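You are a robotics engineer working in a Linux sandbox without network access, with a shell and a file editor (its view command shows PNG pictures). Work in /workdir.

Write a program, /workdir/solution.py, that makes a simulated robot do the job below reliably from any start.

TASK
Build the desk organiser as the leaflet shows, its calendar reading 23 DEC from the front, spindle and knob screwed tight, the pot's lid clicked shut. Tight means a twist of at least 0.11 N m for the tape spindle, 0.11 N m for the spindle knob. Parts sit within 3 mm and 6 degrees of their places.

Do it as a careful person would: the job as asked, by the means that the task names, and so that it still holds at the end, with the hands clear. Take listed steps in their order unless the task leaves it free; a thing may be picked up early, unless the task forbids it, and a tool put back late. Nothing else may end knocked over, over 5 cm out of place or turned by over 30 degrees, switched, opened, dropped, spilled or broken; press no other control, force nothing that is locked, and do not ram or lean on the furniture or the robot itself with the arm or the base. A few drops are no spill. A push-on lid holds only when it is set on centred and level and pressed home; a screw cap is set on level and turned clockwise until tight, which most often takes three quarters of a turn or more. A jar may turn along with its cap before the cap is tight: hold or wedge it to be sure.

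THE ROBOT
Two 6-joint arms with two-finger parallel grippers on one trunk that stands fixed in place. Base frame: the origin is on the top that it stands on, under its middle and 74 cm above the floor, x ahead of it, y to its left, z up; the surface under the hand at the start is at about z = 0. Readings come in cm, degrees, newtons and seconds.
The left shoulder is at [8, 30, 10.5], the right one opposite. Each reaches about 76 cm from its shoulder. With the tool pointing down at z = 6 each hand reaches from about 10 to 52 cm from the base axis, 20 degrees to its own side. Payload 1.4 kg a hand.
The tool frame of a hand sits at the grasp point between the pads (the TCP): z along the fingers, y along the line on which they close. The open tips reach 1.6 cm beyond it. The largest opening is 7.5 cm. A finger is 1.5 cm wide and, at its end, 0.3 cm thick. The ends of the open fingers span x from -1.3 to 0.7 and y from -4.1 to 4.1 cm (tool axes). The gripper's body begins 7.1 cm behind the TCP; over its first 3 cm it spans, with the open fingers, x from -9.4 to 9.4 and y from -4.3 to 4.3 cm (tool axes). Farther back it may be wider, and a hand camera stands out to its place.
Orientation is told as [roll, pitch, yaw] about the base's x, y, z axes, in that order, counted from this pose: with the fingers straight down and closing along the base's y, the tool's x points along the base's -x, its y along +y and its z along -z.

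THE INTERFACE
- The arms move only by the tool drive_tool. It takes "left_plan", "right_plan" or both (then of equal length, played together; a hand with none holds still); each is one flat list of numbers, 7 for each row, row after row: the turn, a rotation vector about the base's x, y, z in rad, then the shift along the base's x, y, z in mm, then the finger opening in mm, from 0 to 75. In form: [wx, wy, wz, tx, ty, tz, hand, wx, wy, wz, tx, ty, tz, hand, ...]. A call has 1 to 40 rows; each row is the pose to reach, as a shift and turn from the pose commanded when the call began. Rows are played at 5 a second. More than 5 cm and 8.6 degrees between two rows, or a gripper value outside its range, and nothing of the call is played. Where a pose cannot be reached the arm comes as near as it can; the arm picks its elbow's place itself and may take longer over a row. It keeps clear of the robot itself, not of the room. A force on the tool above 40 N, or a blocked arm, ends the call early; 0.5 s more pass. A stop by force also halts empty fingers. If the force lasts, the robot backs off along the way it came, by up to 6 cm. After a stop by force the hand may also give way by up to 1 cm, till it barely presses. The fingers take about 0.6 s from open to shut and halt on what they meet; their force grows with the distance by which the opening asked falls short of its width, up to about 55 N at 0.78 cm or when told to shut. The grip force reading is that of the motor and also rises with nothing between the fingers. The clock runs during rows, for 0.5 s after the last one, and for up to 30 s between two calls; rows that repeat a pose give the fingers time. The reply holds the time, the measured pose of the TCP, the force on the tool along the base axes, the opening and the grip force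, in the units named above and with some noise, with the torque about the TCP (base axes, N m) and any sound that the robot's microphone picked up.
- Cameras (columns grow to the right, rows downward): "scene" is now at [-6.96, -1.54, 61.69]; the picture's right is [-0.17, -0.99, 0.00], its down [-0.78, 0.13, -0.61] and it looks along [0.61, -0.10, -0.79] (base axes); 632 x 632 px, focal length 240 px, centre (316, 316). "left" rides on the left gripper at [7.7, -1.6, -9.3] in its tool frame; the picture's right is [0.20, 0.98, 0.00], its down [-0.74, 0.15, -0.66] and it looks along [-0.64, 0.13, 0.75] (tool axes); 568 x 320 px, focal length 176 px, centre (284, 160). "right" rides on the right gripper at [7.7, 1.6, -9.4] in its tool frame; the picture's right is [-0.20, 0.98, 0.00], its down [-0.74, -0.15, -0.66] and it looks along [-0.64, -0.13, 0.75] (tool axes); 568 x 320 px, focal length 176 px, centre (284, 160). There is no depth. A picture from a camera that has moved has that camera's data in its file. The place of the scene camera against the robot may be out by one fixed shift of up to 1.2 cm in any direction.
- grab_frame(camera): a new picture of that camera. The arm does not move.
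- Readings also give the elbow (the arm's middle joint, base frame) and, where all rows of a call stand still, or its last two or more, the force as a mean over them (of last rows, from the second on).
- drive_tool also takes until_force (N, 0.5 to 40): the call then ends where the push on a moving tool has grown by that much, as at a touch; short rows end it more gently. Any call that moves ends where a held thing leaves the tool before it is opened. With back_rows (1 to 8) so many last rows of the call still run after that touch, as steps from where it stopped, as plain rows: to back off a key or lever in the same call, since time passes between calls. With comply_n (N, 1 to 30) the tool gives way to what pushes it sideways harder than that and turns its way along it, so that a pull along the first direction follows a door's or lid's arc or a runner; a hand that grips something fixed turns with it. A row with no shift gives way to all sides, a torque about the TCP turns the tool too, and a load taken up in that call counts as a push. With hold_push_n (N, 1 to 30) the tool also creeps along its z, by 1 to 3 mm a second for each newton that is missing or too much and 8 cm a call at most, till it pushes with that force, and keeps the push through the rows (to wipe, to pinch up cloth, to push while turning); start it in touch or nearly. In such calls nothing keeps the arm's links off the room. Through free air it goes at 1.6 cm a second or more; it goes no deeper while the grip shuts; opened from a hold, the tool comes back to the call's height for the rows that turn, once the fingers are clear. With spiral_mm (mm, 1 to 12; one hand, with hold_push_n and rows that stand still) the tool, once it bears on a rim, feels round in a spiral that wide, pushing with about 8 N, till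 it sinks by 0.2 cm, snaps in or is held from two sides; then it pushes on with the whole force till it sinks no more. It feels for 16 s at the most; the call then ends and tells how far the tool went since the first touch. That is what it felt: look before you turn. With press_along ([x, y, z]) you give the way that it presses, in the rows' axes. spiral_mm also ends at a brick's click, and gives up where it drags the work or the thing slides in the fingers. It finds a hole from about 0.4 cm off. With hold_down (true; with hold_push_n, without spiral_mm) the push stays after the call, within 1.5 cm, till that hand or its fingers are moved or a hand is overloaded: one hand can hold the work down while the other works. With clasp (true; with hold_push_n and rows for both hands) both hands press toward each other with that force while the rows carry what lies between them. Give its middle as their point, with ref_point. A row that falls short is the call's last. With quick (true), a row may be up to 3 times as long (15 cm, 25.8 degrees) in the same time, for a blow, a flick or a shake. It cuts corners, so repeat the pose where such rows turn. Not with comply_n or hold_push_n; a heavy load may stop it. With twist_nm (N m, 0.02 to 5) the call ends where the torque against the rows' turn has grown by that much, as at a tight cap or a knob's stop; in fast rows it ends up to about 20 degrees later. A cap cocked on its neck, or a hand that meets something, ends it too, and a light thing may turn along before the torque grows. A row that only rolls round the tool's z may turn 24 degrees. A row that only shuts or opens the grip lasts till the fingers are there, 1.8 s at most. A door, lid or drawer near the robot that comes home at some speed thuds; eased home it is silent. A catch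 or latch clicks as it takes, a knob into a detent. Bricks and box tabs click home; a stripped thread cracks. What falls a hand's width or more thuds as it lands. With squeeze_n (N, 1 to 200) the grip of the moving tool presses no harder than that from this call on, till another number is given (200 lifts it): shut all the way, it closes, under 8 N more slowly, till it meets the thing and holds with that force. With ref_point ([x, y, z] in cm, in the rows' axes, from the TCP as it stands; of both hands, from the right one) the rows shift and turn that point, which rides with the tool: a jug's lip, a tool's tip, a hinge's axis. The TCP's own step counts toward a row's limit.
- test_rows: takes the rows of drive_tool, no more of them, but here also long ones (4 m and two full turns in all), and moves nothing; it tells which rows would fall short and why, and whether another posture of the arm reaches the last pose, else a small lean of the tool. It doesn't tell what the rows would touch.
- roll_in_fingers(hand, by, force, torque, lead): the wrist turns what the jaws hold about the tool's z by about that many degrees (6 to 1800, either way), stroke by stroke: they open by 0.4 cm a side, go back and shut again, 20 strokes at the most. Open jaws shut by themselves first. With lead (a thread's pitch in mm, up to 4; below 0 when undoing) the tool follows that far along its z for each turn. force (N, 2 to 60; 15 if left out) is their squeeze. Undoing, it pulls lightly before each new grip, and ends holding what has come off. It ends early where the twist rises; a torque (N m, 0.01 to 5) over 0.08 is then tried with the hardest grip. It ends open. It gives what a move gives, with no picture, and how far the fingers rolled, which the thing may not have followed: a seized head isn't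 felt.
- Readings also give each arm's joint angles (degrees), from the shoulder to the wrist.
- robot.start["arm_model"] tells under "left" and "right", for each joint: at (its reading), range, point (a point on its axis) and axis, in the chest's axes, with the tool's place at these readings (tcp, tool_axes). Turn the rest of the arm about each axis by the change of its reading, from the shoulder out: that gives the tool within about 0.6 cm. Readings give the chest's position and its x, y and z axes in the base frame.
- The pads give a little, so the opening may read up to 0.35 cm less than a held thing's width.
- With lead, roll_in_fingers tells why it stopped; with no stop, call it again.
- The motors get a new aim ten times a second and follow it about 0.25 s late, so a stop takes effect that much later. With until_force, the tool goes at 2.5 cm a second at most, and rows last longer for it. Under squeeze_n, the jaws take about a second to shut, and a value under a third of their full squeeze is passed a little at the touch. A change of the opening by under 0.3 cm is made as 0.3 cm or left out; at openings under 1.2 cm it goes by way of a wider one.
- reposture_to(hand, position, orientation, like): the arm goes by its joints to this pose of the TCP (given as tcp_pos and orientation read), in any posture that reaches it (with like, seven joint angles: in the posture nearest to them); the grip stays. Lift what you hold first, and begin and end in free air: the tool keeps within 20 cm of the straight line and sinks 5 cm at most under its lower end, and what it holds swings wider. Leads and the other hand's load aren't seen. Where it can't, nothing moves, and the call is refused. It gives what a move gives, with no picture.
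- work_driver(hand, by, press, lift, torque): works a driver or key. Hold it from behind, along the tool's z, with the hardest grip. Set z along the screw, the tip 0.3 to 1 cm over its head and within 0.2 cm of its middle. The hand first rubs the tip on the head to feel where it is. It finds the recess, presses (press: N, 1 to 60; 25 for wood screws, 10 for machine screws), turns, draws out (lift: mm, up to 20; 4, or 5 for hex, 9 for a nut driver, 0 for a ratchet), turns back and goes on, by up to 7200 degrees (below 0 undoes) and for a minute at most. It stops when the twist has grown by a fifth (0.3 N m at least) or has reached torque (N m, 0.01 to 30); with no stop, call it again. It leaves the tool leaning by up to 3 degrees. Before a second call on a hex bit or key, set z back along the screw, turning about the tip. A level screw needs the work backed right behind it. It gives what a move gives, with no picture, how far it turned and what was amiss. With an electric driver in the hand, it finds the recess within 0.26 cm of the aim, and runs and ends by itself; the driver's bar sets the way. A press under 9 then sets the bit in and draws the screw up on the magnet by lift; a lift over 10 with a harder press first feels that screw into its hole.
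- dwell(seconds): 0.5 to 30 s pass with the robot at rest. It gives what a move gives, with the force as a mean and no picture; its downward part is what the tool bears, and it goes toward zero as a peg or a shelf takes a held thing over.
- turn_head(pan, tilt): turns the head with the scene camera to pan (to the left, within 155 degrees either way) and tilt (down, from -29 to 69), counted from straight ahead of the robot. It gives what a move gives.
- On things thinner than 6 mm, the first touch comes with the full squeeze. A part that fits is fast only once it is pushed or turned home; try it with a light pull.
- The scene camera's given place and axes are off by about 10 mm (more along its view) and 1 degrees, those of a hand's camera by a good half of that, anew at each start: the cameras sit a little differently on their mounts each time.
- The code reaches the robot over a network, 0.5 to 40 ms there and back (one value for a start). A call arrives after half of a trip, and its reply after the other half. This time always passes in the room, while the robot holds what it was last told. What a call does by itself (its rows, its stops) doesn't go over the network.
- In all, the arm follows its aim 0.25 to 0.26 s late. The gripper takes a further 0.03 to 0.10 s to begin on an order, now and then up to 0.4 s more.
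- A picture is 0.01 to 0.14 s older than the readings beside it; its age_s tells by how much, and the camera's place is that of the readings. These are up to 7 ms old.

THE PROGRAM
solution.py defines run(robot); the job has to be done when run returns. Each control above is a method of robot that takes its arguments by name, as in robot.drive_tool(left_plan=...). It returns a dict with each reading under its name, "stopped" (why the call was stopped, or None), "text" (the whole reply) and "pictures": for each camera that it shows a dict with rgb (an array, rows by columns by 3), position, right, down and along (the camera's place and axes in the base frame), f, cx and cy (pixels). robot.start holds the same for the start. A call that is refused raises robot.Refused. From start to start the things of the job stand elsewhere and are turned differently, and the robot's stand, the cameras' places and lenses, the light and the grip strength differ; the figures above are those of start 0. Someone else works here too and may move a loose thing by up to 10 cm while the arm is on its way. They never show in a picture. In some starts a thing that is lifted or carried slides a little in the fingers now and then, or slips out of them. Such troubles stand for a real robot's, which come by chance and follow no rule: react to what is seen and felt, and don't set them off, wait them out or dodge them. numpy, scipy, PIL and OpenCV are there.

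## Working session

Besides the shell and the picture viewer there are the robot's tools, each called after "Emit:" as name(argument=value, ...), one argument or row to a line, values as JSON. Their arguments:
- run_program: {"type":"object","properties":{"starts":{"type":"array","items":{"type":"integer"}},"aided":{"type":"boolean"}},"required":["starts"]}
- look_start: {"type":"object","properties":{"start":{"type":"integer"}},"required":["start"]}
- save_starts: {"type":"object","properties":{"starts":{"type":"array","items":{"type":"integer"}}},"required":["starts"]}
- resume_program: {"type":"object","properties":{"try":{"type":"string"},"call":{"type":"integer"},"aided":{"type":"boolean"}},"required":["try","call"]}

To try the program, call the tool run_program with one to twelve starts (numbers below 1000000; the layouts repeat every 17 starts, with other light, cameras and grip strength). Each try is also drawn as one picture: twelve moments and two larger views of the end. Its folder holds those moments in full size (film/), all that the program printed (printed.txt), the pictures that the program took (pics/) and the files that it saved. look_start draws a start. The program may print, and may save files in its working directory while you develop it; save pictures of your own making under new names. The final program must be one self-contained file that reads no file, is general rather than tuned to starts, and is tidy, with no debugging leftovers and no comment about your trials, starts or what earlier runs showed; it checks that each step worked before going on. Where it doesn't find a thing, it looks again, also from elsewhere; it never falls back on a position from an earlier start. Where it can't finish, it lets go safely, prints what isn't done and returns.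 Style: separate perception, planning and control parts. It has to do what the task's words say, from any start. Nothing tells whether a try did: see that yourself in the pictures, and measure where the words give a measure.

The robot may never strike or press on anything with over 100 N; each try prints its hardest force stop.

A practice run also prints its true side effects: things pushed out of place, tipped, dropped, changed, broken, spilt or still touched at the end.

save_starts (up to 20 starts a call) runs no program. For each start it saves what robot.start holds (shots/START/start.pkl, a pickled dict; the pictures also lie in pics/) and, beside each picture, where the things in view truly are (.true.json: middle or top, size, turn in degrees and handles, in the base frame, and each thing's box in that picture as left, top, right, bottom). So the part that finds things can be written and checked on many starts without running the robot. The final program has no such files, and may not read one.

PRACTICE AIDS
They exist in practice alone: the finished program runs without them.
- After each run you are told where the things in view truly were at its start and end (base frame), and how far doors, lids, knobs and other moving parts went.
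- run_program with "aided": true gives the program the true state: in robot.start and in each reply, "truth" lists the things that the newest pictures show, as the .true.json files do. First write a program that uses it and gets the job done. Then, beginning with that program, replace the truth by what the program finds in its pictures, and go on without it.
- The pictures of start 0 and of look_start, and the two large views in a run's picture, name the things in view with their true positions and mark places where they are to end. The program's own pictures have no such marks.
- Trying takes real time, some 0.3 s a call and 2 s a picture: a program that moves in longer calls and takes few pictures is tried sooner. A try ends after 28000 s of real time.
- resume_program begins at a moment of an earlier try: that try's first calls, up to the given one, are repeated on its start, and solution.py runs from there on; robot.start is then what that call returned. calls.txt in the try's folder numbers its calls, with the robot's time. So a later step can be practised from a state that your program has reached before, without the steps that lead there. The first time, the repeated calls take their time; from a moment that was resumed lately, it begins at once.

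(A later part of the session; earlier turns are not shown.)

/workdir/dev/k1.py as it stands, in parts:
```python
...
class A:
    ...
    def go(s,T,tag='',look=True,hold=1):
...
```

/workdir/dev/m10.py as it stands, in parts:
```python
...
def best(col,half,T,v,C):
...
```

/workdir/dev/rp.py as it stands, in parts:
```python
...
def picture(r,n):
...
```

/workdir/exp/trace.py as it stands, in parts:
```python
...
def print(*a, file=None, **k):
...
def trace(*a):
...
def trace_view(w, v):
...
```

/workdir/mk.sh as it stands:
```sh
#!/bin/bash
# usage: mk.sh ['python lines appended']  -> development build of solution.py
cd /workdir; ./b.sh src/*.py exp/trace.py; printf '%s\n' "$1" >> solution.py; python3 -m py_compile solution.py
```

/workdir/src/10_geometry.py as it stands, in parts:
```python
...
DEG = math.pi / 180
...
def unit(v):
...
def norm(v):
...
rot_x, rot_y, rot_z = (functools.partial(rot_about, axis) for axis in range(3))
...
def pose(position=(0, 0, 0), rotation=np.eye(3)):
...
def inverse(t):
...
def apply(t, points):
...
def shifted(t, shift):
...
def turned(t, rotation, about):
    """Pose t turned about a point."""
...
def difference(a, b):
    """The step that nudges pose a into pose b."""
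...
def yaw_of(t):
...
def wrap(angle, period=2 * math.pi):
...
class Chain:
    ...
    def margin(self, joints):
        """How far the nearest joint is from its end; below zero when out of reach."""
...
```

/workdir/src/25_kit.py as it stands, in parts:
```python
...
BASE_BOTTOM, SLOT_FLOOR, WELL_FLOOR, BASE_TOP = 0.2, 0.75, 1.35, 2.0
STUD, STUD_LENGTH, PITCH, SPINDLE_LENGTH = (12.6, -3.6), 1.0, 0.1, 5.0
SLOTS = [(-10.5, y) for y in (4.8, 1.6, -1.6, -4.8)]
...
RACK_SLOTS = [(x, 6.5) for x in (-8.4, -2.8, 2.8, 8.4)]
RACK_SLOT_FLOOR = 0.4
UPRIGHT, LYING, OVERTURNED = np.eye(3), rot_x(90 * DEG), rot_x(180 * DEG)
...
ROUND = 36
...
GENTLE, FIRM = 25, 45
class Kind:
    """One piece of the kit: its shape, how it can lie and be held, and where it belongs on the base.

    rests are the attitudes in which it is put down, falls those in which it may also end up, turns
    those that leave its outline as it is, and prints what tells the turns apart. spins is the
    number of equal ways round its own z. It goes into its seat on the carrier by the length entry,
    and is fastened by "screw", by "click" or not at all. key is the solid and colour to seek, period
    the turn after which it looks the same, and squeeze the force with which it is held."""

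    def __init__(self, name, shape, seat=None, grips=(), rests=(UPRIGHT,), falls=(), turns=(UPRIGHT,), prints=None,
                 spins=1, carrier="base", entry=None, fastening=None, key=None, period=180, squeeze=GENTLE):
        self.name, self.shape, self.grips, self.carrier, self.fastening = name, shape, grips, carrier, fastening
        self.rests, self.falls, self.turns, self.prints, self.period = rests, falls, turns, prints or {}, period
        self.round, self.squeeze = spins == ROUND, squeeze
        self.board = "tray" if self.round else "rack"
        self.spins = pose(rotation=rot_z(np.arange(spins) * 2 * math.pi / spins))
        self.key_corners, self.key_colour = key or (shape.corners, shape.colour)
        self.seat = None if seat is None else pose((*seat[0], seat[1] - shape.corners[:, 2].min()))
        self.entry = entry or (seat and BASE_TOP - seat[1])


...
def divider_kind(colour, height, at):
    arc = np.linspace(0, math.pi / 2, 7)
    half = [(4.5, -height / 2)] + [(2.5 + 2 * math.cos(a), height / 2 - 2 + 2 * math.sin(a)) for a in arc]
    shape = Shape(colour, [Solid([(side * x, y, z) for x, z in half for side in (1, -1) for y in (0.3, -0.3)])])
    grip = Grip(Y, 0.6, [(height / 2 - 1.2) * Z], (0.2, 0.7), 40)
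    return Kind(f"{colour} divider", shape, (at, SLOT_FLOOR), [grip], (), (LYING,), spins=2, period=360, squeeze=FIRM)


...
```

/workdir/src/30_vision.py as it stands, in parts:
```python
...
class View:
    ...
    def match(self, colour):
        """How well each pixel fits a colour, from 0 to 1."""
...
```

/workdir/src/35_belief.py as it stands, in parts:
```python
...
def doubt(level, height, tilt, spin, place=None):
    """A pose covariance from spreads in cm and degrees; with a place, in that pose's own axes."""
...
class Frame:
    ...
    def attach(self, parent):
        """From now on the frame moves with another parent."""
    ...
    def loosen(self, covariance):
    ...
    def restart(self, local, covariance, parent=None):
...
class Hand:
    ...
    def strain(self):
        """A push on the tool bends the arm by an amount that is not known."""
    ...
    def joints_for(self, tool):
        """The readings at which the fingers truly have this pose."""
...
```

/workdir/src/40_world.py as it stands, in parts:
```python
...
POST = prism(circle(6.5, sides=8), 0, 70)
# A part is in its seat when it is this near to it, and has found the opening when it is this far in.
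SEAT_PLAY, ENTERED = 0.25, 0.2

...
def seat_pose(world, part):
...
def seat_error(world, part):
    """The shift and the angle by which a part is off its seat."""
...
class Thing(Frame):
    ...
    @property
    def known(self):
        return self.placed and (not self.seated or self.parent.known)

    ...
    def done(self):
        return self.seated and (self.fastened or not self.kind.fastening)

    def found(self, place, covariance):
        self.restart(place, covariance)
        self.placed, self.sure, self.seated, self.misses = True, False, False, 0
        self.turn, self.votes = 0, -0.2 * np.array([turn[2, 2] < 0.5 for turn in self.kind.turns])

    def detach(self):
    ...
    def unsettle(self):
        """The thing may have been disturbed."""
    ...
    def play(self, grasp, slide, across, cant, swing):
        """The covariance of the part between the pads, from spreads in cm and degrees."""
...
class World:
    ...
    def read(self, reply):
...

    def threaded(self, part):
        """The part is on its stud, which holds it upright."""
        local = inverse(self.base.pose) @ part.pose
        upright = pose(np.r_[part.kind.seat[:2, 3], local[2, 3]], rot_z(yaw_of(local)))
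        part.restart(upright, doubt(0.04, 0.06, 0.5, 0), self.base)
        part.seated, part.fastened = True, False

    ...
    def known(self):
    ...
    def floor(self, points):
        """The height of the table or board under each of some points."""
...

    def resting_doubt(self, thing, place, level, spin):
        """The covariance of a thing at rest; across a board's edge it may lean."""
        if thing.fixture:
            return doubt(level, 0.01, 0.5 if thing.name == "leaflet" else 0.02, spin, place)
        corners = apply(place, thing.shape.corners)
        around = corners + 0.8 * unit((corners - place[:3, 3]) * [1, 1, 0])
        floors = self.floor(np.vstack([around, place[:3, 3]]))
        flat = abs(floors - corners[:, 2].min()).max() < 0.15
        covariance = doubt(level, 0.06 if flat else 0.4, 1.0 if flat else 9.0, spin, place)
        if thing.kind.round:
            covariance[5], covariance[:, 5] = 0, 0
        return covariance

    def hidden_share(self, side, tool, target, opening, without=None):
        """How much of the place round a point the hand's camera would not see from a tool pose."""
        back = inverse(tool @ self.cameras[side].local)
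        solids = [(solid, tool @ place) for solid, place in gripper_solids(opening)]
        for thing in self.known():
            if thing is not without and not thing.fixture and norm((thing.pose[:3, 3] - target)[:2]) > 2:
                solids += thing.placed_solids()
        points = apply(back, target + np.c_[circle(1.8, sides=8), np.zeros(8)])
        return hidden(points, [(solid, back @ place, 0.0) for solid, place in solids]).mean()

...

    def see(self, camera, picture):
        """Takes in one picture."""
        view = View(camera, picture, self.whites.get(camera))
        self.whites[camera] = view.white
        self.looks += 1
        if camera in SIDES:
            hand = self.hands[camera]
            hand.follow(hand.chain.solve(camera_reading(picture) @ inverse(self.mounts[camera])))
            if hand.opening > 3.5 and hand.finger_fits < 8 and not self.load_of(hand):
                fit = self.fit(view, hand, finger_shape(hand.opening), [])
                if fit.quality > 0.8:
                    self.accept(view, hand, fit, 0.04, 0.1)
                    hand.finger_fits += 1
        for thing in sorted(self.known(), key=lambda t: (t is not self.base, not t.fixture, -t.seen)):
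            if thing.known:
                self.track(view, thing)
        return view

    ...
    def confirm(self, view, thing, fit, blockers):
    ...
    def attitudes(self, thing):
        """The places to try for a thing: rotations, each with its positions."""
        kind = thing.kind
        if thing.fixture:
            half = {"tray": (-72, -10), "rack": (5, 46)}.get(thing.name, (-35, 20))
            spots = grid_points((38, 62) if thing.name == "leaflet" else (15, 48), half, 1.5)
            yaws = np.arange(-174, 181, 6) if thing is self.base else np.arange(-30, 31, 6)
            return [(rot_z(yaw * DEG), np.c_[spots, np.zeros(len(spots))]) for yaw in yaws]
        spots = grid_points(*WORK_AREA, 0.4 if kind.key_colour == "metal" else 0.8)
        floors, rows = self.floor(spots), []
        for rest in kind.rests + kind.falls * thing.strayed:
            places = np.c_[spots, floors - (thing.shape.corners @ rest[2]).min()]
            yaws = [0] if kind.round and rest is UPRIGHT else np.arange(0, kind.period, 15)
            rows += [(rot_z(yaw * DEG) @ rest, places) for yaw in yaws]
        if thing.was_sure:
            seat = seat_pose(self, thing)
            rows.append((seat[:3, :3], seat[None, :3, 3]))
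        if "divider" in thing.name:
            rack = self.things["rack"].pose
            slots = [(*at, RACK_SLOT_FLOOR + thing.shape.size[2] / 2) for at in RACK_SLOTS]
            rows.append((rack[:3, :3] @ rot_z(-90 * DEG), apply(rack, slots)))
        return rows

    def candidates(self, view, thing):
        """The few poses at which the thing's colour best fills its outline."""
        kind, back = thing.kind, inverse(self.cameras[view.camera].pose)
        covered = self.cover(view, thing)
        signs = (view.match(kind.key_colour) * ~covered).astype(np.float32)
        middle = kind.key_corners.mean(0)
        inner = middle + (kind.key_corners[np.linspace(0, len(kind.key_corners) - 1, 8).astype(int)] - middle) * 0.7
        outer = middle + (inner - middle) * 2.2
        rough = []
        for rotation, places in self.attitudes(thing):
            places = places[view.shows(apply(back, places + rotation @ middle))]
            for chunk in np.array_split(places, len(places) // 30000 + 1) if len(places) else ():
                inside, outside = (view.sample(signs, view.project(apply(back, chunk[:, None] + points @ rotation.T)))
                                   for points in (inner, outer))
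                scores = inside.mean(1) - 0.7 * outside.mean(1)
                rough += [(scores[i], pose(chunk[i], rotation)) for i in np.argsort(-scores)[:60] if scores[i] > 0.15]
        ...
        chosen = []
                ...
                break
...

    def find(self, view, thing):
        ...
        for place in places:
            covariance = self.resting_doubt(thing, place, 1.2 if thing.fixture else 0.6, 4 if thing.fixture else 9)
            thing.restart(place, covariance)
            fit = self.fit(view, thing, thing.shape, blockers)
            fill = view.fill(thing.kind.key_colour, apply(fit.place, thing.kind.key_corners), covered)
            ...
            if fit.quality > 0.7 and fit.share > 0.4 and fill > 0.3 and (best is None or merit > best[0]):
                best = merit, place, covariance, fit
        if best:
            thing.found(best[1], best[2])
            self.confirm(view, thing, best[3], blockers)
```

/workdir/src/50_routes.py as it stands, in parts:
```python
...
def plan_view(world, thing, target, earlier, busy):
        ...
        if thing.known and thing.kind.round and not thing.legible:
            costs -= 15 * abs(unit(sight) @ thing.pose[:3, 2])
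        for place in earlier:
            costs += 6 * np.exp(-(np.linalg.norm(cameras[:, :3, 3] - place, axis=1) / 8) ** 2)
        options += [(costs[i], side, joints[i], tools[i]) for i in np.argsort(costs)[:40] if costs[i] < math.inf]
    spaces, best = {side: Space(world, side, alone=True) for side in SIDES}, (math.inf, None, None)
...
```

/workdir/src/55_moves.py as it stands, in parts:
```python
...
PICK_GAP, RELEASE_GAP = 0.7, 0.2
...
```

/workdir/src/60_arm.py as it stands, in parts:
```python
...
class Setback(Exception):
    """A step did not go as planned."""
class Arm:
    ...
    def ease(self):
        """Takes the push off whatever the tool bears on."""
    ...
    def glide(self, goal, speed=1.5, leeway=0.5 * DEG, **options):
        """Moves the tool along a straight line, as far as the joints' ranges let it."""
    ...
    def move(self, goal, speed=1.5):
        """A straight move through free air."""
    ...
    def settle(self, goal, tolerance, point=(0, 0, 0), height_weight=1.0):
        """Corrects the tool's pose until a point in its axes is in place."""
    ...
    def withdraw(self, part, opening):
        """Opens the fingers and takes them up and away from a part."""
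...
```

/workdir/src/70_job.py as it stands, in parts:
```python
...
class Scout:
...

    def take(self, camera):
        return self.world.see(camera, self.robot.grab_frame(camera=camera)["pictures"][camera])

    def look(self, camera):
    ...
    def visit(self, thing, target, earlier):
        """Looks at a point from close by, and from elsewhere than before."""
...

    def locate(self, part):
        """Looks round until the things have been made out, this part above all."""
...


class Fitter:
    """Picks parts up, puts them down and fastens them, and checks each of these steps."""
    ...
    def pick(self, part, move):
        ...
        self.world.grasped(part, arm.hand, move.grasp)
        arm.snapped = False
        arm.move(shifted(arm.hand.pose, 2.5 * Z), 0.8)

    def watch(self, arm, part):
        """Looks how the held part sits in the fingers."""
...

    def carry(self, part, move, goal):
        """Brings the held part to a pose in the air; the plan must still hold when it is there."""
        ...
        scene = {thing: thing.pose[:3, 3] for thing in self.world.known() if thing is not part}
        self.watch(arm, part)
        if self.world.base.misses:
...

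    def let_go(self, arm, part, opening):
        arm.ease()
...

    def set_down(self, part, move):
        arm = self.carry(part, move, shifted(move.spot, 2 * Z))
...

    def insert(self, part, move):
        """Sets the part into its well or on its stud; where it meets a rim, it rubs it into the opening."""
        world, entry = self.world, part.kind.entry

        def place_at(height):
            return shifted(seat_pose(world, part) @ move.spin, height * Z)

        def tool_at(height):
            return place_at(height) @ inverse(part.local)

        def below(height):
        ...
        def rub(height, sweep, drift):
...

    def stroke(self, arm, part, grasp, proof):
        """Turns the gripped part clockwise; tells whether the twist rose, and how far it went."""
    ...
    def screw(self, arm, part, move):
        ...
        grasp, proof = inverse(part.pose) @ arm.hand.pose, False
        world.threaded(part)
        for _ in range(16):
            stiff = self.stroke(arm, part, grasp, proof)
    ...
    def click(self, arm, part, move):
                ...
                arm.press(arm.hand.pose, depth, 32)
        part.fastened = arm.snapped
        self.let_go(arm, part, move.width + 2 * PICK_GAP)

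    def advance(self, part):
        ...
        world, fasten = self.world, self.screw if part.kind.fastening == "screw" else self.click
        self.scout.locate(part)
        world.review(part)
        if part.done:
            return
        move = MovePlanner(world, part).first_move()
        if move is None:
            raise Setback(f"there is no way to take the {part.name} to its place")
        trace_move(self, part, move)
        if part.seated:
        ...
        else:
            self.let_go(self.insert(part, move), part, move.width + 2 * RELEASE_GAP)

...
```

```bash
cd /workdir; for s in 0 1 9; do echo "== $s"; dev/lg.sh 012_start$s 0 140 | cut -c1-1500 | head -6; done
```

```text
== 0
 | L7s(spindle?,pink roll:missing,green roll:missing,blue roll:missing,knob:missing,teal divider?,orange divider?,yellow divider?,white divider?,teal cube?:illegible,orange cube?:illegible,month bar?:illegible,pot?:illegible,lid?,teal cup?:illegible,orange cup?:illegible,yellow cup?:illegible) | view pink roll [29. -54. 2.5] right | L9r(spindle?,pink roll:missing,green roll:missing,teal divider?,orange divider?,yellow divider?,white divider?,teal cube?:illegible,orange cube?:illegible,month bar?:illegible,pot?:illegible) | view pink roll [20. -51. 2.5] right | L11r(spindle?,teal divider?,orange divider?,yellow divider?,white divider?,teal cube?:illegible,orange cube?:illegible,month bar?:illegible) | view spindle [28.28 -36.07 2.4] right | L13r | view spindle [28.34 -36.04 2.41] right | L15r(teal divider?,orange divider?,yellow divider?,white divider?,teal cube?:illegible,orange cube?:illegible,month bar?:illegible) | view teal cube [39.36 -13.46 1.8] right | L17r(teal divider?,orange divider?,yellow divider?,white divider?,orange cube?:illegible,month bar?:illegible) | view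 orange cube [29.53 18.07 3.4] right | L19r(teal divider?) | view teal divider [28.03 31.18 5.18] left | L22l()
MOVE call 22 cpu 5 teal divider left [28.1 31.2 8.9] lean15 yaw86 -> [32.3 -9. 9.3] lean15 yaw-89 seat | L24l | pick teal divider seen T [-0.02 0. 0.02] [0.09 0.05 0.13] | gripped 0.51 0.6 | L31l | held T T [-0.04 -0.04 2.66] 0.46 | L33l | held T T [-0.05 -0.16 1.56] 0.37 | aim [-0.15 0.03 1.65] [-0.09 0.04 0.14] | probe 1.2 [-0.05 0. 1.04] | L38l | held T T [-0.13 -0.08 1.05] 0.55 | rubbed [-0.03 0.14 1.05] | L40l | held T T [-0.1 0.01 1.06] 0.64 | L42l | held T T [-0.16 0.05 1.77] 0.41 | aim [-0. -0.01 1.57] [0.14 0.16 -0.12] | probe 1.2 [-0.06 -0.13 1.07] | L46l | held T T [-0.15 -0.22 1.04] 0.87 | rubbed [-0.07 0.12 1.] | L48l | held T T [-0.1 -0.06 1.02] 1.15 | L50l | held T T [-0.21 -0.17 1.7] 0.57 | aim [-0.08 0.24 1.55] [-0.24 0.21 -0.28] | probe 1.2 [0.08 -0.12 0.98] | L55l | held T T [-0.07 -0.18 0.96] 0.27 | down [-0.01 0. 0.88] | rubbed [0.03 -0.08 0.87] | L60l(teal divider:missing) | released F [0.03 -0.16 0.94] 0.86 | view teal divider [29. 0. 2.5] left | L62l | view teal divider [23. 6. 2.5] left | L64l | view teal divider [50. -12. 2.5] left | L66l | L68s(teal divider?) | view teal divider [37.24 -7.19 0.54] right | L70r() | SETBACK there is no way to take the teal divider to its place | calls 70 cpu 9.861624505 {'drive_tool': 164, 'grab_frame': 24}
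== 1
 | L7s(spindle:missing,pink roll?,green roll?,blue roll?,knob:missing,teal divider?,orange divider?,yellow divider?,white divider?,teal cube?:illegible,orange cube?:illegible,month bar?:illegible,pot?:illegible,lid?,teal cup?:illegible,orange cup:missing:illegible,yellow cup?) | view spindle [29. -54. 2.5] right | L9r(green roll?,teal divider?,orange divider?,yellow divider?,white divider?,teal cube?:illegible,orange cube?:illegible,month bar?:illegible,pot?:illegible,lid?,orange cup:missing:illegible) | view orange cup [23. -51. 2.5] right | L11r(green roll?,teal divider?,orange divider?,yellow divider?,white divider?,teal cube?:illegible,orange cube?:illegible,month bar?:illegible) | view green roll [24.44 -41.23 1.55] right | L13r(teal divider?,orange divider?,yellow divider?,white divider?,orange cube?:illegible,month bar?:illegible) | view month bar [24.68 18.41 3.04] left | L16l(teal divider?,orange divider?,yellow divider?,white divider?) | view teal divider [29.92 31.34 5.14] left | L18l(yellow divider?,white divider?) | view yellow divider [24.24 31.44 3.59] left | L20l(white divider?) | view white divider [35.43 31.33 2.87] left | L22l()
MOVE call 22 cpu 6 teal divider left [30. 31.8 8.5] lean14 yaw-90 -> [33.2 -7.2 9.3] lean15 yaw-90 seat | L24l | pick teal divider seen T [0.38 -0.2 0.38] [-0.34 -1.01 -0.34] | gripped 0.51 0.6 | L31l | held T T [0.13 0.16 2.95] 0.63 | L33l | held F T [0.03 0.06 1.45] 0.48 | aim [-0.03 -0.08 1.57] [-0.14 -0.08 -0.12] | probe 1.2 [0.01 -0.14 1.38] | L38l | held T T [0.26 -0.27 1.35] 1.75 | rubbed [-0.07 0.03 1.33] | L40l | held T T [0.15 -0.1 1.32] 1.03 | L42l | held T T [0.11 -0.12 1.99] 0.55 | aim [0.02 -0.02 1.68] [-0.1 0.14 0.17] | probe 1.2 [0.01 -0.03 1.08] | L46l | held T T [0.21 -0.13 1.08] 0.47 | rubbed [0.02 0.06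 0.77] | L48l | held T T [0.21 -0. 0.74] 0.37 | down [-0.09 0.2 -0.17] | L52l | released T [0.08 0.02 -0.23] 0.39
MOVE call 52 cpu 8 orange divider left [41.1 31.3 7.4] lean7 yaw-90 -> [30. -7.2 7.8] lean7 yaw-90 seat | L54l | pick orange divider seen T [0.01 -0.02 0.02] [0.48 -0.06 -0.08] | gripped 0.51 0.6 | L61l | held T T [0.17 -0.18 3.56] 1.11 | L63l | held T T [0.27 -0.13 1.35] 0.52 | aim [-0.02 0.02 1.69] [-0.08 -0.07 0.11] | probe 1.2 [-0.02 0.02 0.98] | L67l | held T T [0.11 -0.03 0.96] 0.48 | down [-0.13 0.11 0.6] | rubbed [-0.09 0.04 0.11] | L72l | released T [-0.04 -0.01 0.16] 0.46
MOVE call 72 cpu 9 yellow divider left [24.2 31.3 5.9] lean7 yaw90 -> [26.8 -7.2 6.3] lean7 yaw-90 seat | L74l | pick yellow divider seen T [-0. 0.01 -0.] [0.12 0.03 0.03] | gripped 0.51 0.6 | L79l | held T T [0.35 -0.21 3.49] 0.83 | L81l | held T T [0.36 0.14 0.56] 3.13 | aim [0.02 0.05 1.6] [-0.11 0.08 0.13] | probe 1.2 [0.03 -0.07 0.86] | L86l | held T T [0.18 -0.09 0.77] 0.38 | down [0.03 0.06 0.72] | rubbed [0.11 0.06 0.65] | L92l(yellow divider?) | released T [0.12 -0.05 0.75] 1.57
MOVE call 92 cpu 10 yellow divider right [26.7 -7.3 7.] lean1 yaw89 -> [26.8 -7.2 6.3] lean0 yaw90 seat | L96r() | pick yellow divider seen T [-0.01 -0. -0.15] [0.23 -1. 0.16] | gripped 0.51 0.6 | L103r | held T T [-0.19 -0.03 3.25] 0.86 | L105r | held T T [0.06 -0.08 1.71] 0.9 | aim [0.06 0.04 1.6] [-0.16 0.22 0.02] | probe 1.2 [-0.02 -0.07 0.65] | L110r | held T T [0.1 -0.05 0.63] 0.22 | down [-0.01 0.05 0.5] | rubbed [0.04 0.11 0.48] | L115r(yellow divider?) | released T [0.02 -0.02 0.5] 0.98
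MOVE call 115 cpu 11 yellow divider right [26.8 -7.3 6.8] lean1 yaw90 -> [26.8 -7.2 6.3] lean0 yaw90 seat | L117r() | pick yellow divider seen T [-0.01 0.01 -0.02] [-0.1 0.04 0.] | gripped 0.51 0.6 | L123r | held T T [-0.19 0.06 3.35] 1.26 | L125r | held T T [-0.02 -0.16 1.69] 0.21 | aim [0.01 0.04 1.64] [0.01 -0.07 0.06] | probe 1.2 [0.07 -0.01 0.72] | L129r | held T T [0.13 -0.06 0.73] 0.27 | down [0.04 -0.02 0.42] | rubbed [-0. -0. 0.41] | L134r(yellow divider?) | released T [0.1 -0.04 0.44] 0.79
== 9
 | L7s(spindle:missing,pink roll?,green roll:missing,blue roll:missing,knob?,teal divider?,orange divider?,yellow divider?,white divider?,teal cube?:illegible,orange cube?:illegible,month bar?,pot?,lid?,teal cup?,orange cup:missing:illegible,yellow cup?) | view spindle [23. -54. 2.5] right | L9r(spindle:missing,blue roll:missing,teal divider?,orange divider?,yellow divider?,white divider?,teal cube?:illegible,orange cube?:illegible,month bar?,yellow cup?) | view spindle [17. -48. 2.5] right | L11r(teal divider?,orange divider?,yellow divider?,white divider?,teal cube?:illegible,orange cube?:illegible,month bar?,yellow cup?) | view yellow cup [23.54 -39.19 3.78] right | L13r(teal divider?,orange divider?,yellow divider?,white divider?,teal cube?:illegible,orange cube?:illegible,month bar?) | view month bar [23.73 18.41 2.91] right | L15r()
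MOVE call 15 cpu 5 teal divider left [28.9 31.3 8.9] lean22 yaw90 -> [35.1 -6.9 9.3] lean22 yaw-94 seat | L18l | pick teal divider seen T [-0.17 0.06 -0.15] [0.12 0.1 0.] | gripped 0.52 0.6 | L24l | held T T [-0.08 0.07 3.21] 0.91 | L26l | held T T [-0.26 0.03 1.51] 0.56 | aim [-0.02 -0.02 1.8] [-0.03 -0.09 -0.02] | probe 1.2 [-0.01 -0.05 1.15] | L30l | held T T [-0.25 0.02 1.16] 0.43 | rubbed [0.06 0.03 1.08] | L32l | held T T [0. -0.09 1.1] 0.81 | L34l | held T T [-0.04 -0.12 1.9] 0.56 | aim [-0.02 -0.03 1.78] [-0.17 -0.04 0.01] | probe 1.2 [-0.09 -0. 1.11] | L37l | held T T [-0.21 -0.09 1.11] 0.18 | rubbed [-0.05 -0.06 1.13] | L39l | held T T [-0.25 -0.04 1.14] 0.4 | L41l | held T T [-0.21 -0.01 1.58] 0.24 | aim [-0.07 -0.1 1.29] [0.34 0.49 -0.3] | probe 1.2 [-0.17 0.06 1.12] | L46l | held T T [-0.2 -0.12 1.13] 0.35 | rubbed [-0.13 0.05 1.11] | L48l | held T T [-0.4 0.11 1.14] 0.51 | SETBACK the teal divider did not go in
MOVE call 49 cpu 8 teal divider left [35. -7. 12.8] lean24 yaw-94 -> [35.1 -7. 9.3] lean23 yaw-94 seat | L51l | held T T [-0.11 0. 3.38] 0.24 | L53l | held T T [-0.12 -0.21 1.58] 0.42 | aim [-0.02 -0.05 1.55] [0.05 -0.09 -0.1] | probe 1.2 [-0.04 -0.07 1.15] | L58l | held T T [-0.18 -0.14 1.16] 0.23 | rubbed [0.15 -0.03 1.05] | L60l | held T T [-0.01 -0.03 1.05] 0.58 | L62l | held T T [-0.11 -0.02 1.88] 0.09 | aim [-0.01 0.02 1.45] [-0.01 0.12 0.03] | probe 1.2 [-0.05 0.02 1.16] | L66l | held T T [-0.13 -0.1 1.16] 0.46 | rubbed [-0.01 -0.02 1.16] | L68l | held T T [-0.13 -0.08 1.18] 1.01 | L70l | held T T [-0.24 -0.06 1.55] 0.39 | aim [0.08 -0.01 1.65] [0.19 0.46 -0.01] | probe 1.2 [-0.02 -0.07 1.13] | L73l | held T T [-0.1 -0.21 1.13] 0.43 | rubbed [0.21 -0.02 0.43] | L75l | held T T [0.05 -0.01 0.41] 0.54 | down [0.24 0.01 -0.1] | L79l | released T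 [0.23 0.01 -0.12] 0.7
MOVE call 79 cpu 9 orange divider left [40.3 31.6 7.2] lean15 yaw-90 -> [31.9 -6.6 7.8] lean15 yaw-94 seat | L81l | pick orange divider seen T [0.2 -0.22 0.15] [-0.2 -0.54 -0.41] | gripped 0.52 0.6 | L90l | held T T [-0.06 -0.22 3.42] 1.45 | L92l | held T T [-0.14 0.09 1.85] 0.42 | aim [0.06 0.03 1.63] [0.05 0.01 -0.03] | probe 1.2 [0.12 0.06 0.75] | L96l | held T T [0.45 0.08 0.49] 0.74 | down [0.44 0.22 -0.13] | L100l | released T [0.57 0.11 -0.19] 1.62
MOVE call 100 cpu 11 orange divider right [31.9 -7.2 7.6] lean1 yaw85 -> [31.9 -6.7 7.8] lean0 yaw86 seat | L104r | pick orange divider seen T [-0.63 -0.13 -0.19] [-1.98 -0.46 1.03] | gripped 0.52 0.6 | L110r | held T T [-0.07 0.02 3.12] 0.76 | L112r | held T T [0.01 -0.04 1.9] 0.36 | aim [0. -0.03 1.62] [0.09 -0.24 -0.01] | probe 1.2 [-0.01 -0.01 0.69] | L117r | held T T [-0.07 0.04 0.67] 0.5 | down [-0.03 0. -0.14] | L121r(orange divider?) | released T [0.03 -0.01 -0.13] 0.27
MOVE call 121 cpu 12 yellow divider left [23.3 31.3 5.8] lean8 yaw90 -> [28.7 -6.4 6.3] lean7 yaw-94 seat | L125l() | pick yellow divider seen T [-0.02 0.04 0.] [0.07 0.01 0.] | gripped 0.52 0.6 | L130l | held T T [-0.15 -0.19 3.22] 1.14 | L132l | held T T [-0.19 -0.03 1.48] 0.53 | aim [-0.04 -0. 1.62] [0.19 0.18 -0.15] | probe 1.2 [0.03 0.1 1.12] | L135l | held T T [-0.14 0.12 1.09] 0.61 | rubbed [-0.07 0.29 1.08] | L137l | held T T [-0.12 0.24 1.06] 1.07 | L139l | held T T [-0.17 0. 1.69] 0.21 | aim [-0.06 -0.07 1.59] [0.17 0.13 0.01] | probe 1.2 [-0.05 -0.01 0.98]
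```

```bash
cd /workdir; python3 - <<'P'
import glob,re,collections
import numpy as np
R=collections.defaultdict(list)
for d in sorted(glob.glob('runs/01[012]_*')):
    part=None
    for l in open(d+'/log.txt'):
        l=l.strip()
        if l.startswith('MOVE'):
            part=' '.join(l.split()[5:]).split(' left')[0].split(' right')[0]; seq=[]; R[part.split()[-1]].append((d[5:].replace('start',''),seq))
        m=re.match(r'(probe|rubbed|down|released|held|screwed)\b.*\[(.*?)\]',l)
        if m and part:
            z=float(m.group(2).split()[-1]); k=m.group(1)
            if k=='held' and (not seq or seq[-1][0]=='h'): continue
            seq.append({'probe':'p','rubbed':'r','down':'d','released':'R','held':'h','screwed':'S'}[k]+'%.2f'%z)
for k,v in R.items():
    if k=='divider': continue
    print(k)
    for d,s in v:
        if any(x[0]=='p' for x in s): print('   ',d,' '.join(s))
P
```

```text
Traceback (most recent call last):
  File "<stdin>", line 6, in <module>
FileNotFoundError: [Errno 2] No such file or directory: 'runs/010_start0/log.txt'
```

```bash
cd /workdir; cat > dev/zs.py <<'P'
import glob,re,collections,sys
R=collections.defaultdict(list)
for d in sorted(sum((glob.glob('/workdir/runs/%s*/log.txt'%a) for a in sys.argv[1:]),[])):
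    part=None
    for l in open(d):
        l=l.strip()
        if l.startswith('MOVE'):
            part=' '.join(l.split()[5:]).split(' left')[0].split(' right')[0]; seq=[]; R[part.split()[-1]].append((d.split('/')[3][1:].replace('start',''),seq))
        m=re.match(r'(probe|rubbed|down|released|held|screwed|slid)\b.*\[(.*?)\]',l)
        if m and part:
            z=float(m.group(2).split()[-1]); k=m.group(1)
            if k=='held' and (not seq or seq[-1][0]=='h'): continue
            seq.append({'probe':'p','rubbed':'r','down':'d','released':'R','held':'h','screwed':'S','slid':'s'}[k]+'%.2f'%z)
for k,v in R.items():
    print(k, ' | '.join(d+' '+' '.join(s) for d,s in v if any(x[0] in 'ps' for x in s)))
P
python3 dev/zs.py 011 012 | grep -v ^divider
```

```text
spindle 11_16 p0.65 h0.67 R0.03 | 11_2 p0.69 h0.69 R0.00 | 11_5 p0.63 h0.67 R0.07 | 11_7 p0.70 h0.71 R0.06
roll 11_16 p4.38 h4.38 d-0.03 R-0.03 | 11_16 p2.84 h2.84 d0.01 R0.00 | 11_16 p1.50 h1.51 d0.01 R0.02 | 11_2 p4.49 h4.53 d-0.05 R-0.01 | 11_2 p3.22 h3.25 d0.12 R0.05 | 11_2 p1.53 h1.53 d-0.00 R0.02 | 11_5 p4.42 h4.49 d0.08 R0.04 | 11_5 p2.97 h3.02 d0.08 R0.05 | 11_5 p1.51 h1.53 d0.05 R0.03 | 11_7 p4.52 h4.53 d1.26 R1.26 | 11_7 p2.97 h2.94 d0.08 R0.03 | 11_7 p1.50 h1.54 d0.05 R0.07
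knob 11_16 p0.70 h0.73 R0.66 | 11_16 p0.93 h0.90 p0.79 h0.79 R0.10 | 11_2 p0.70 h0.72 R0.09 | 11_5 p0.68 h0.70 R0.09 | 11_7 p0.68 h0.71 R0.10
cube 11_16 p-0.08 h-0.03 R-0.07 | 11_2 p0.08 h0.05 R0.01 | 11_2 p0.40 h0.40 R-0.08 | 11_5 p0.32 h0.39 R-0.19 | 11_7 p0.16 h0.17 d0.15 R0.04 | 11_7 p0.39 h0.43 R0.09 | 11_7 p0.41 h0.49 d0.16 R-0.10 | 12_16 p0.34 h0.34 r0.18 h0.19 d0.21 r-0.07 R-0.04 | 12_16 p-0.08 h-0.13 R-0.16 | 12_3 p0.43 h0.42 r0.48 h0.48 p-0.04 h-0.07 R-0.04 | 12_3 p0.29 h0.23 d-0.10 R-0.13 | 12_4 p0.53 h0.57 r0.56 h0.44 p0.04 h-0.00 R-0.01 | 12_4 p0.32 h0.31 r0.08 h0.05 R-0.00
bar 11_16 p-0.11 h-0.10 R-0.13 | 11_5 p0.43 h0.46 R-0.10 | 12_16 p0.46 h0.47 r0.14 h0.12 d-0.01 R-0.05 | 12_3 p0.47 h0.37 d0.46 r0.43 R0.27 | 12_4 p0.45 h0.41 r0.33 h0.32 d0.02 R-0.07
lid 11_16 p-0.03 h-0.04 R-0.75 | 11_2 p0.04 h0.06 R-0.16 | 11_5 p-0.09 h-0.08 R-0.81 | 11_7 p0.11 h0.10 R-0.28 | 12_16 p0.00 h0.06 R-0.04 | 12_4 p0.00 h0.03 R-0.01
pot 11_2 p-0.00 h-0.01 R-0.07 | 11_7 p0.04 h0.03 R0.03 | 12_16 p0.03 h0.03 R-0.05 | 12_4 p0.05 h0.05 R-0.04
cup 11_7 p0.53 h0.56 d0.24 R0.23 | 11_7 p0.09 h0.10 R0.10 | 11_7 p0.53 h0.58 p0.47 h0.49 d0.22 R0.22 | 11_7 p0.10 h0.12 R0.03 | 12_16 p0.09 h0.17 d-0.04 R-0.09 | 12_16 p0.40 h0.40 r-0.04 h-0.05 R-0.09 | 12_16 p0.25 h0.25 d0.01 R-0.02 | 12_4 p0.46 h0.48 r0.44 h0.47 p0.10 h0.10 R-0.01 | 12_4 p0.37 h0.42 r0.10 h0.07 R-0.02 | 12_4 p-0.01 h-0.02 R-0.05
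```

```bash
cd /workdir; cp -r src src_c3; python3 - <<'P'
import re
def sub(f,a,b,n=1):
    s=open(f).read(); assert s.count(a)>=1,(f,a); open(f,'w').write(s.replace(a,b) if n==0 else s.replace(a,b,n))
K='src/25_kit.py'
sub(K,'STUD, STUD_LENGTH, PITCH, SPINDLE_LENGTH = (12.6, -3.6), 1.0, 0.1, 5.0','STUD, STUD_LENGTH, THREAD_LENGTH, PITCH, SPINDLE_LENGTH = (12.6, -3.6), 1.0, 0.6, 0.1, 5.0')
sub(K,'''    number of equal ways round its own z. It goes into its seat on the carrier by the length entry,
    and is fastened by "screw", by "click" or not at all. key is the solid and colour to seek, period
    the turn after which it looks the same, and squeeze the force with which it is held."""''','''    number of equal ways round its own z. It goes into its seat on the carrier by the length entry,
    and is fastened by "screw", by "click" or not at all; until then it stands higher by the length
    proud. key is the solid and colour to seek, period the turn after which it looks the same, and
    squeeze the force with which it is held. slots are its possible poses in the rack."""''')
sub(K,'period=180, squeeze=GENTLE):','period=180, squeeze=GENTLE, slots=()):')
sub(K,'self.round, self.squeeze = spins == ROUND, squeeze','self.round, self.squeeze, self.slots = spins == ROUND, squeeze, slots\n        self.proud = THREAD_LENGTH if fastening == "screw" else 0.0')
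sub(K,'''    return Kind(f"{colour} divider", shape, (at, SLOT_FLOOR), [grip], (), (LYING,), spins=2, period=360, squeeze=FIRM)''','''    slots = [pose((*slot, RACK_SLOT_FLOOR + height / 2), rot_z(-90 * DEG)) for slot in RACK_SLOTS]
    return Kind(f"{colour} divider", shape, (at, SLOT_FLOOR), [grip], (), (LYING,), spins=2, period=360,
                squeeze=FIRM, slots=slots)''')
W='src/40_world.py'
sub(W,'''# A part is in its seat when it is this near to it, and has found the opening when it is this far in.
SEAT_PLAY, ENTERED = 0.25, 0.2''','''# A part is in its seat when it is this near to it.
SEAT_PLAY = 0.25''')
sub(W,'return self.seated and (self.fastened or not self.kind.fastening)','return self.seated and self.sure and (self.fastened or not self.kind.fastening)')
sub(W,'''    def found(self, place, covariance):
        self.restart(place, covariance)''','''    def found(self, place, covariance, parent):
        self.restart(place, covariance, parent)''')
s=open(W).read(); a=s.index('    def threaded(self'); b=s.index('    def known(self):\n        return [thing')
s=s[:a]+'''    def lodge(self, part):
        """The part is in its seat, which holds it in place; a screw can be anywhere along its thread."""
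        kind, seat = part.kind, seat_pose(self, part)
        local = inverse(seat) @ part.pose
        yaw = yaw_of(local) - (0 if kind.round else wrap(yaw_of(local), 2 * math.pi / len(kind.spins)))
        place = seat @ pose(local[2, 3] * (kind.proud > 0) * Z, rot_z(yaw))
        covariance = doubt(0.1 if "roll" in part.name else 0.04, 0.06, 0.5, 0 if kind.round else 0.7)
        part.restart(inverse(self.base.pose) @ place, covariance, self.base)
        part.seated = True

    def review(self, part):
        """Notes whether the part sits in its seat."""
        if not part.holder:
            shift, angle = seat_error(self, part)
            part.fastened &= shift[2] < SEAT_PLAY
            if max(norm(shift[:2]), shift[2] - part.kind.proud) > SEAT_PLAY or angle > 5 * DEG:
                part.attach(None)
                part.seated = False
            elif not part.seated:
                self.lodge(part)

'''+s[b:]
a=s.index('    def resting_doubt('); b=s.index('    def hidden_share(')
s=s[:a]+'''    def at_rest(self, thing, place):
        """The pose, covariance and parent to begin with for a thing that may be at a place.
        A slot of the rack holds it closely; across a board's edge it may lean."""
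        if thing.fixture:
            return place, doubt(1.2, 0.01, 0.5 if thing.name == "leaflet" else 0.02, 4, place), None
        for slot in thing.kind.slots:
            if norm(difference(self.things["rack"].pose @ slot, place)) < 0.3:
                return slot, doubt(0.04, 0.02, 0.3, 0.4), self.things["rack"]
        corners = apply(place, thing.shape.corners)
        around = corners + 0.8 * unit((corners - place[:3, 3]) * [1, 1, 0])
        floors = self.floor(np.vstack([around, place[:3, 3]]))
        flat = abs(floors - corners[:, 2].min()).max() < 0.15
        covariance = doubt(0.6, 0.06 if flat else 0.4, 1.0 if flat else 9.0, 9, place)
        if thing.kind.round:
            covariance[5], covariance[:, 5] = 0, 0
        return place, covariance, None

'''+s[b:]
a=s.index('        if thing.was_sure:\n            seat = seat_pose'); b=s.index('    def candidates(')
s=s[:a]+'''        homes = [self.things["rack"].pose @ slot for slot in kind.slots] + [seat_pose(self, thing)] * thing.was_sure
        return rows + [(home[:3, :3], home[None, :3, 3]) for home in homes]

'''+s[b:]
s=s.replace('''            covariance = self.resting_doubt(thing, place, 1.2 if thing.fixture else 0.6, 4 if thing.fixture else 9)
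            thing.restart(place, covariance)
''','''            estimate = self.at_rest(thing, place)
            thing.restart(*estimate)
''').replace('''                best = merit, place, covariance, fit
        if best:
            thing.found(best[1], best[2])
            self.confirm(view, thing, best[3], blockers)''','''                best = merit, estimate, fit
        if best:
            thing.found(*best[1])
            self.confirm(view, thing, best[2], blockers)''')
s=s.replace('''    def see(self, camera, picture):
        """Takes in one picture."""''','''    def see(self, camera, picture, things=None):
        """Takes in what one picture shows of some things, or of all."""''').replace('for thing in sorted(self.known(), key=lambda t: (t is not self.base','for thing in sorted(things or self.known(), key=lambda t: (t is not self.base')
open(W,'w').write(s)
sub('src/50_routes.py','''            costs -= 15 * abs(unit(sight) @ thing.pose[:3, 2])
''','''            costs -= 15 * abs(unit(sight) @ thing.pose[:3, 2])
        if thing.known and thing.kind.slots and thing.was_sure:
            costs -= 8 * abs(unit(sight) @ thing.pose[:3, 1])
''')
J='src/70_job.py'
sub(J,'''    def take(self, camera):
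        return self.world.see(camera, self.robot.grab_frame(camera=camera)["pictures"][camera])
''','''    def take(self, camera, things=None):
        return self.world.see(camera, self.robot.grab_frame(camera=camera)["pictures"][camera], things)
''')
sub(J,'''    def locate(self, part):''','''    def watch(self, side, part):
        """Looks how the held part sits in the fingers. A divider shows the hand's camera little but its edge."""
        part.loosen(part.play(inverse(part.local), 0.05, 0.01, 0.3, 1.0))
        if part.kind.slots:
            view = self.take("scene", [self.world.base, part])
            trace_view(self.world, view)
            trace("scene", part.seen == self.world.looks, self.world.base.seen == self.world.looks, difference(part.held, part.local) / [1, 1, 1, DEG, DEG, DEG], seat_error(self.world, part)[0])
        self.look(side)
        trace("held", part.seen == self.world.looks, self.world.base.seen == self.world.looks, difference(part.held, part.local) / [1, 1, 1, DEG, DEG, DEG], seat_error(self.world, part)[0])

    def examine(self, part):
        """Measures a part anew, from several sides."""
        part.unsettle()
        earlier = []
        while part.known and len(earlier) < 3:
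            self.visit(part, part.pose[:3, 3], earlier)
        self.locate(part)

    def locate(self, part):''')
s=open(J).read()
a=s.index('    def watch(self, arm, part):'); b=s.index('    def carry(')
s=s[:a]+s[b:]
s=s.replace('self.watch(arm, part)','self.scout.watch(arm.side, part)')
s=s.replace('''        arm.snapped = False
''','''        trace("grasped", setattr(part, "held", part.local))
        arm.snapped = False
''')
a=s.index('    def let_go('); b=s.index('    def set_down(')
s=s[:a]+'''    def let_go(self, arm, part, opening, seated=False):
        arm.ease()
        if seated:
            self.world.lodge(part)
        else:
            part.detach()
            part.loosen(part.play(np.eye(4), 0.08, 0.08, 1.0, 1.0))
        arm.withdraw(part, opening)
        self.scout.look(arm.side)
        part.sure = part.seen == self.world.looks
        trace("released", part.sure, seat_error(self.world, part)[0], seat_error(self.world, part)[1] / DEG)

'''+s[b:]
a=s.index('    def insert('); b=s.index('    def stroke(')
s=s[:a]+'''    def insert(self, part, move):
        """Sets the held part into its well or on its stud."""
        seating = Seating(self.scout, part, move)
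        arm = self.carry(part, move, seating.over_opening(part.kind.entry + 2.0))
        if not any(seating.attempt(push) for push in (0.3, 0.5, 0.3, 0.7)):
            arm.move(seating.over_opening(part.kind.entry + 2.0) @ inverse(part.local), 0.8)
            raise Setback(f"the {part.name} did not go in")
        return arm

'''+s[b:]
s=s.replace('''class Fitter:''','''class Seating:
    """Brings a held part down into its seat by feel. Where it meets a rim, it is rubbed into the opening.
    A divider goes in by one corner, which is then slid to the slot's end before the rest is let down."""

    TILT, INSET = 6 * DEG, 0.7

    def __init__(self, scout, part, move):
        self.scout, self.world, self.arm = scout, scout.world, scout.arms[move.side]
        self.part, self.spin = part, move.spin
        self.bottom = part.shape.corners[:, 2].min()
        self.end = max((1, -1), key=self.reach_at) if part.kind.slots else 0

    def reach_at(self, end):
        self.end = end
        tool = self.over_opening(self.part.kind.entry + 2.0) @ inverse(self.part.local)
        return self.arm.chain.margin(self.arm.hand.joints_for(tool))

    def place(self, height, inset=0.0, tilt=0.0):
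        """The part's pose with its leading corner at a height over the seat, and short of the slot's end."""
        corner = np.array([self.end * self.part.shape.size[0] / 2, 0, self.bottom])
        local = turned(self.spin, rot_y(self.end * tilt), corner)
        return seat_pose(self.world, self.part) @ shifted(local, (-self.end * inset, 0, height))

    def over_opening(self, height):
        return self.place(height, self.INSET, self.TILT)

    def tool(self, place):
        return place @ inverse(self.part.local)

    def height(self):
        """How far the part's lowest point has yet to go."""
        local = inverse(seat_pose(self.world, self.part)) @ self.part.pose
        return apply(local, self.part.shape.corners)[:, 2].min() - self.bottom

    def lower(self, aim, enough, speed, sweep):
        """Lowers the part toward a pose; tells whether it got far enough."""
        axes = self.world.base.pose[:3, :3]
        self.arm.glide(self.tool(aim), speed)
        trace("probe", enough, np.r_[seat_error(self.world, self.part)[0][:2], self.height()])
        if self.height() > enough:
            self.arm.rub(self.tool(shifted(aim, 0.1 * Z)), sweep * axes[:, 1], 0.2 * axes[:, 0])
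            self.arm.glide(self.tool(aim), speed)
            trace("rubbed", np.r_[seat_error(self.world, self.part)[0][:2], self.height()])
        return self.height() <= enough

    def attempt(self, push):
        """One try from above; push is how far a divider is aimed beyond the slot's end."""
        arm, part, entry, proud = self.arm, self.part, self.part.kind.entry, self.part.kind.proud
        arm.move(self.tool(self.over_opening(entry + 0.5)), 0.8)
        self.scout.watch(arm.side, part)
        arm.settle(self.tool(self.over_opening(entry + 0.4)), 0.07, apply(part.local, self.bottom * Z), 0.3)
        depth = max(entry - 0.65, proud - 0.15)
        down = self.lower(self.over_opening(depth), max(entry - 0.38, proud + 0.2), 0.15, 0.4)
        if down and self.end:
            arm.glide(self.tool(self.place(depth, -push, self.TILT)), 0.2)
            arm.glide(self.tool(self.place(depth, -push)), 0.15)
            trace("slid", np.r_[seat_error(self.world, self.part)[0][:2], self.height()])
        if down and depth > proud:
            down = self.lower(self.place(proud - 0.15, -push / 2), proud + 0.2, 0.3, 0.2)
        arm.hand.strain()
        self.scout.watch(arm.side, part)
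        trace("down", down, np.r_[seat_error(self.world, self.part)[0][:2], self.height()])
        if down and seat_error(self.world, part)[0][2] < proud + 0.3:
            return True
        part.loosen(part.play(inverse(part.local), 0.12, 0.01, 0.3, 1.5))
        arm.move(shifted(arm.hand.pose, (entry + 0.3 - self.height()) * Z), 0.5)
        return False


class Fitter:''')
s=s.replace('''        world.threaded(part)
''','''        world.lodge(part)
''').replace('''        part.fastened = arm.snapped
        self.let_go(arm, part, move.width + 2 * PICK_GAP)''','''        part.fastened = arm.snapped
        self.let_go(arm, part, move.width + 2 * PICK_GAP, True)''').replace('move.width + 2 * RELEASE_GAP)','move.width + 2 * RELEASE_GAP, True)')
s=s.replace('''        self.scout.locate(part)
        world.review(part)
        if part.done:
            return
''','''        self.scout.locate(part)
        world.review(part)
        if not (part.holder or part.seated) and norm(seat_error(world, part)[0]) < 1.5:
            self.scout.examine(part)
            world.review(part)
        if part.done:
            return
''')
open(J,'w').write(s)
P
grep -n "ENTERED\|threaded\|resting_doubt" src/*.py; sed -i 's/        SUMMARY.append(.%d %s. % (NCALL\[0\], a\[1\]))/        SUMMARY.append("%d %s" % (NCALL[0], str(a[1]).replace("the ", "")[:45]))/' exp/trace.py
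./mk.sh 'ONLY=["divider"]; CLOCK=520; MAXSET=4'
```

```text
(no output)
```

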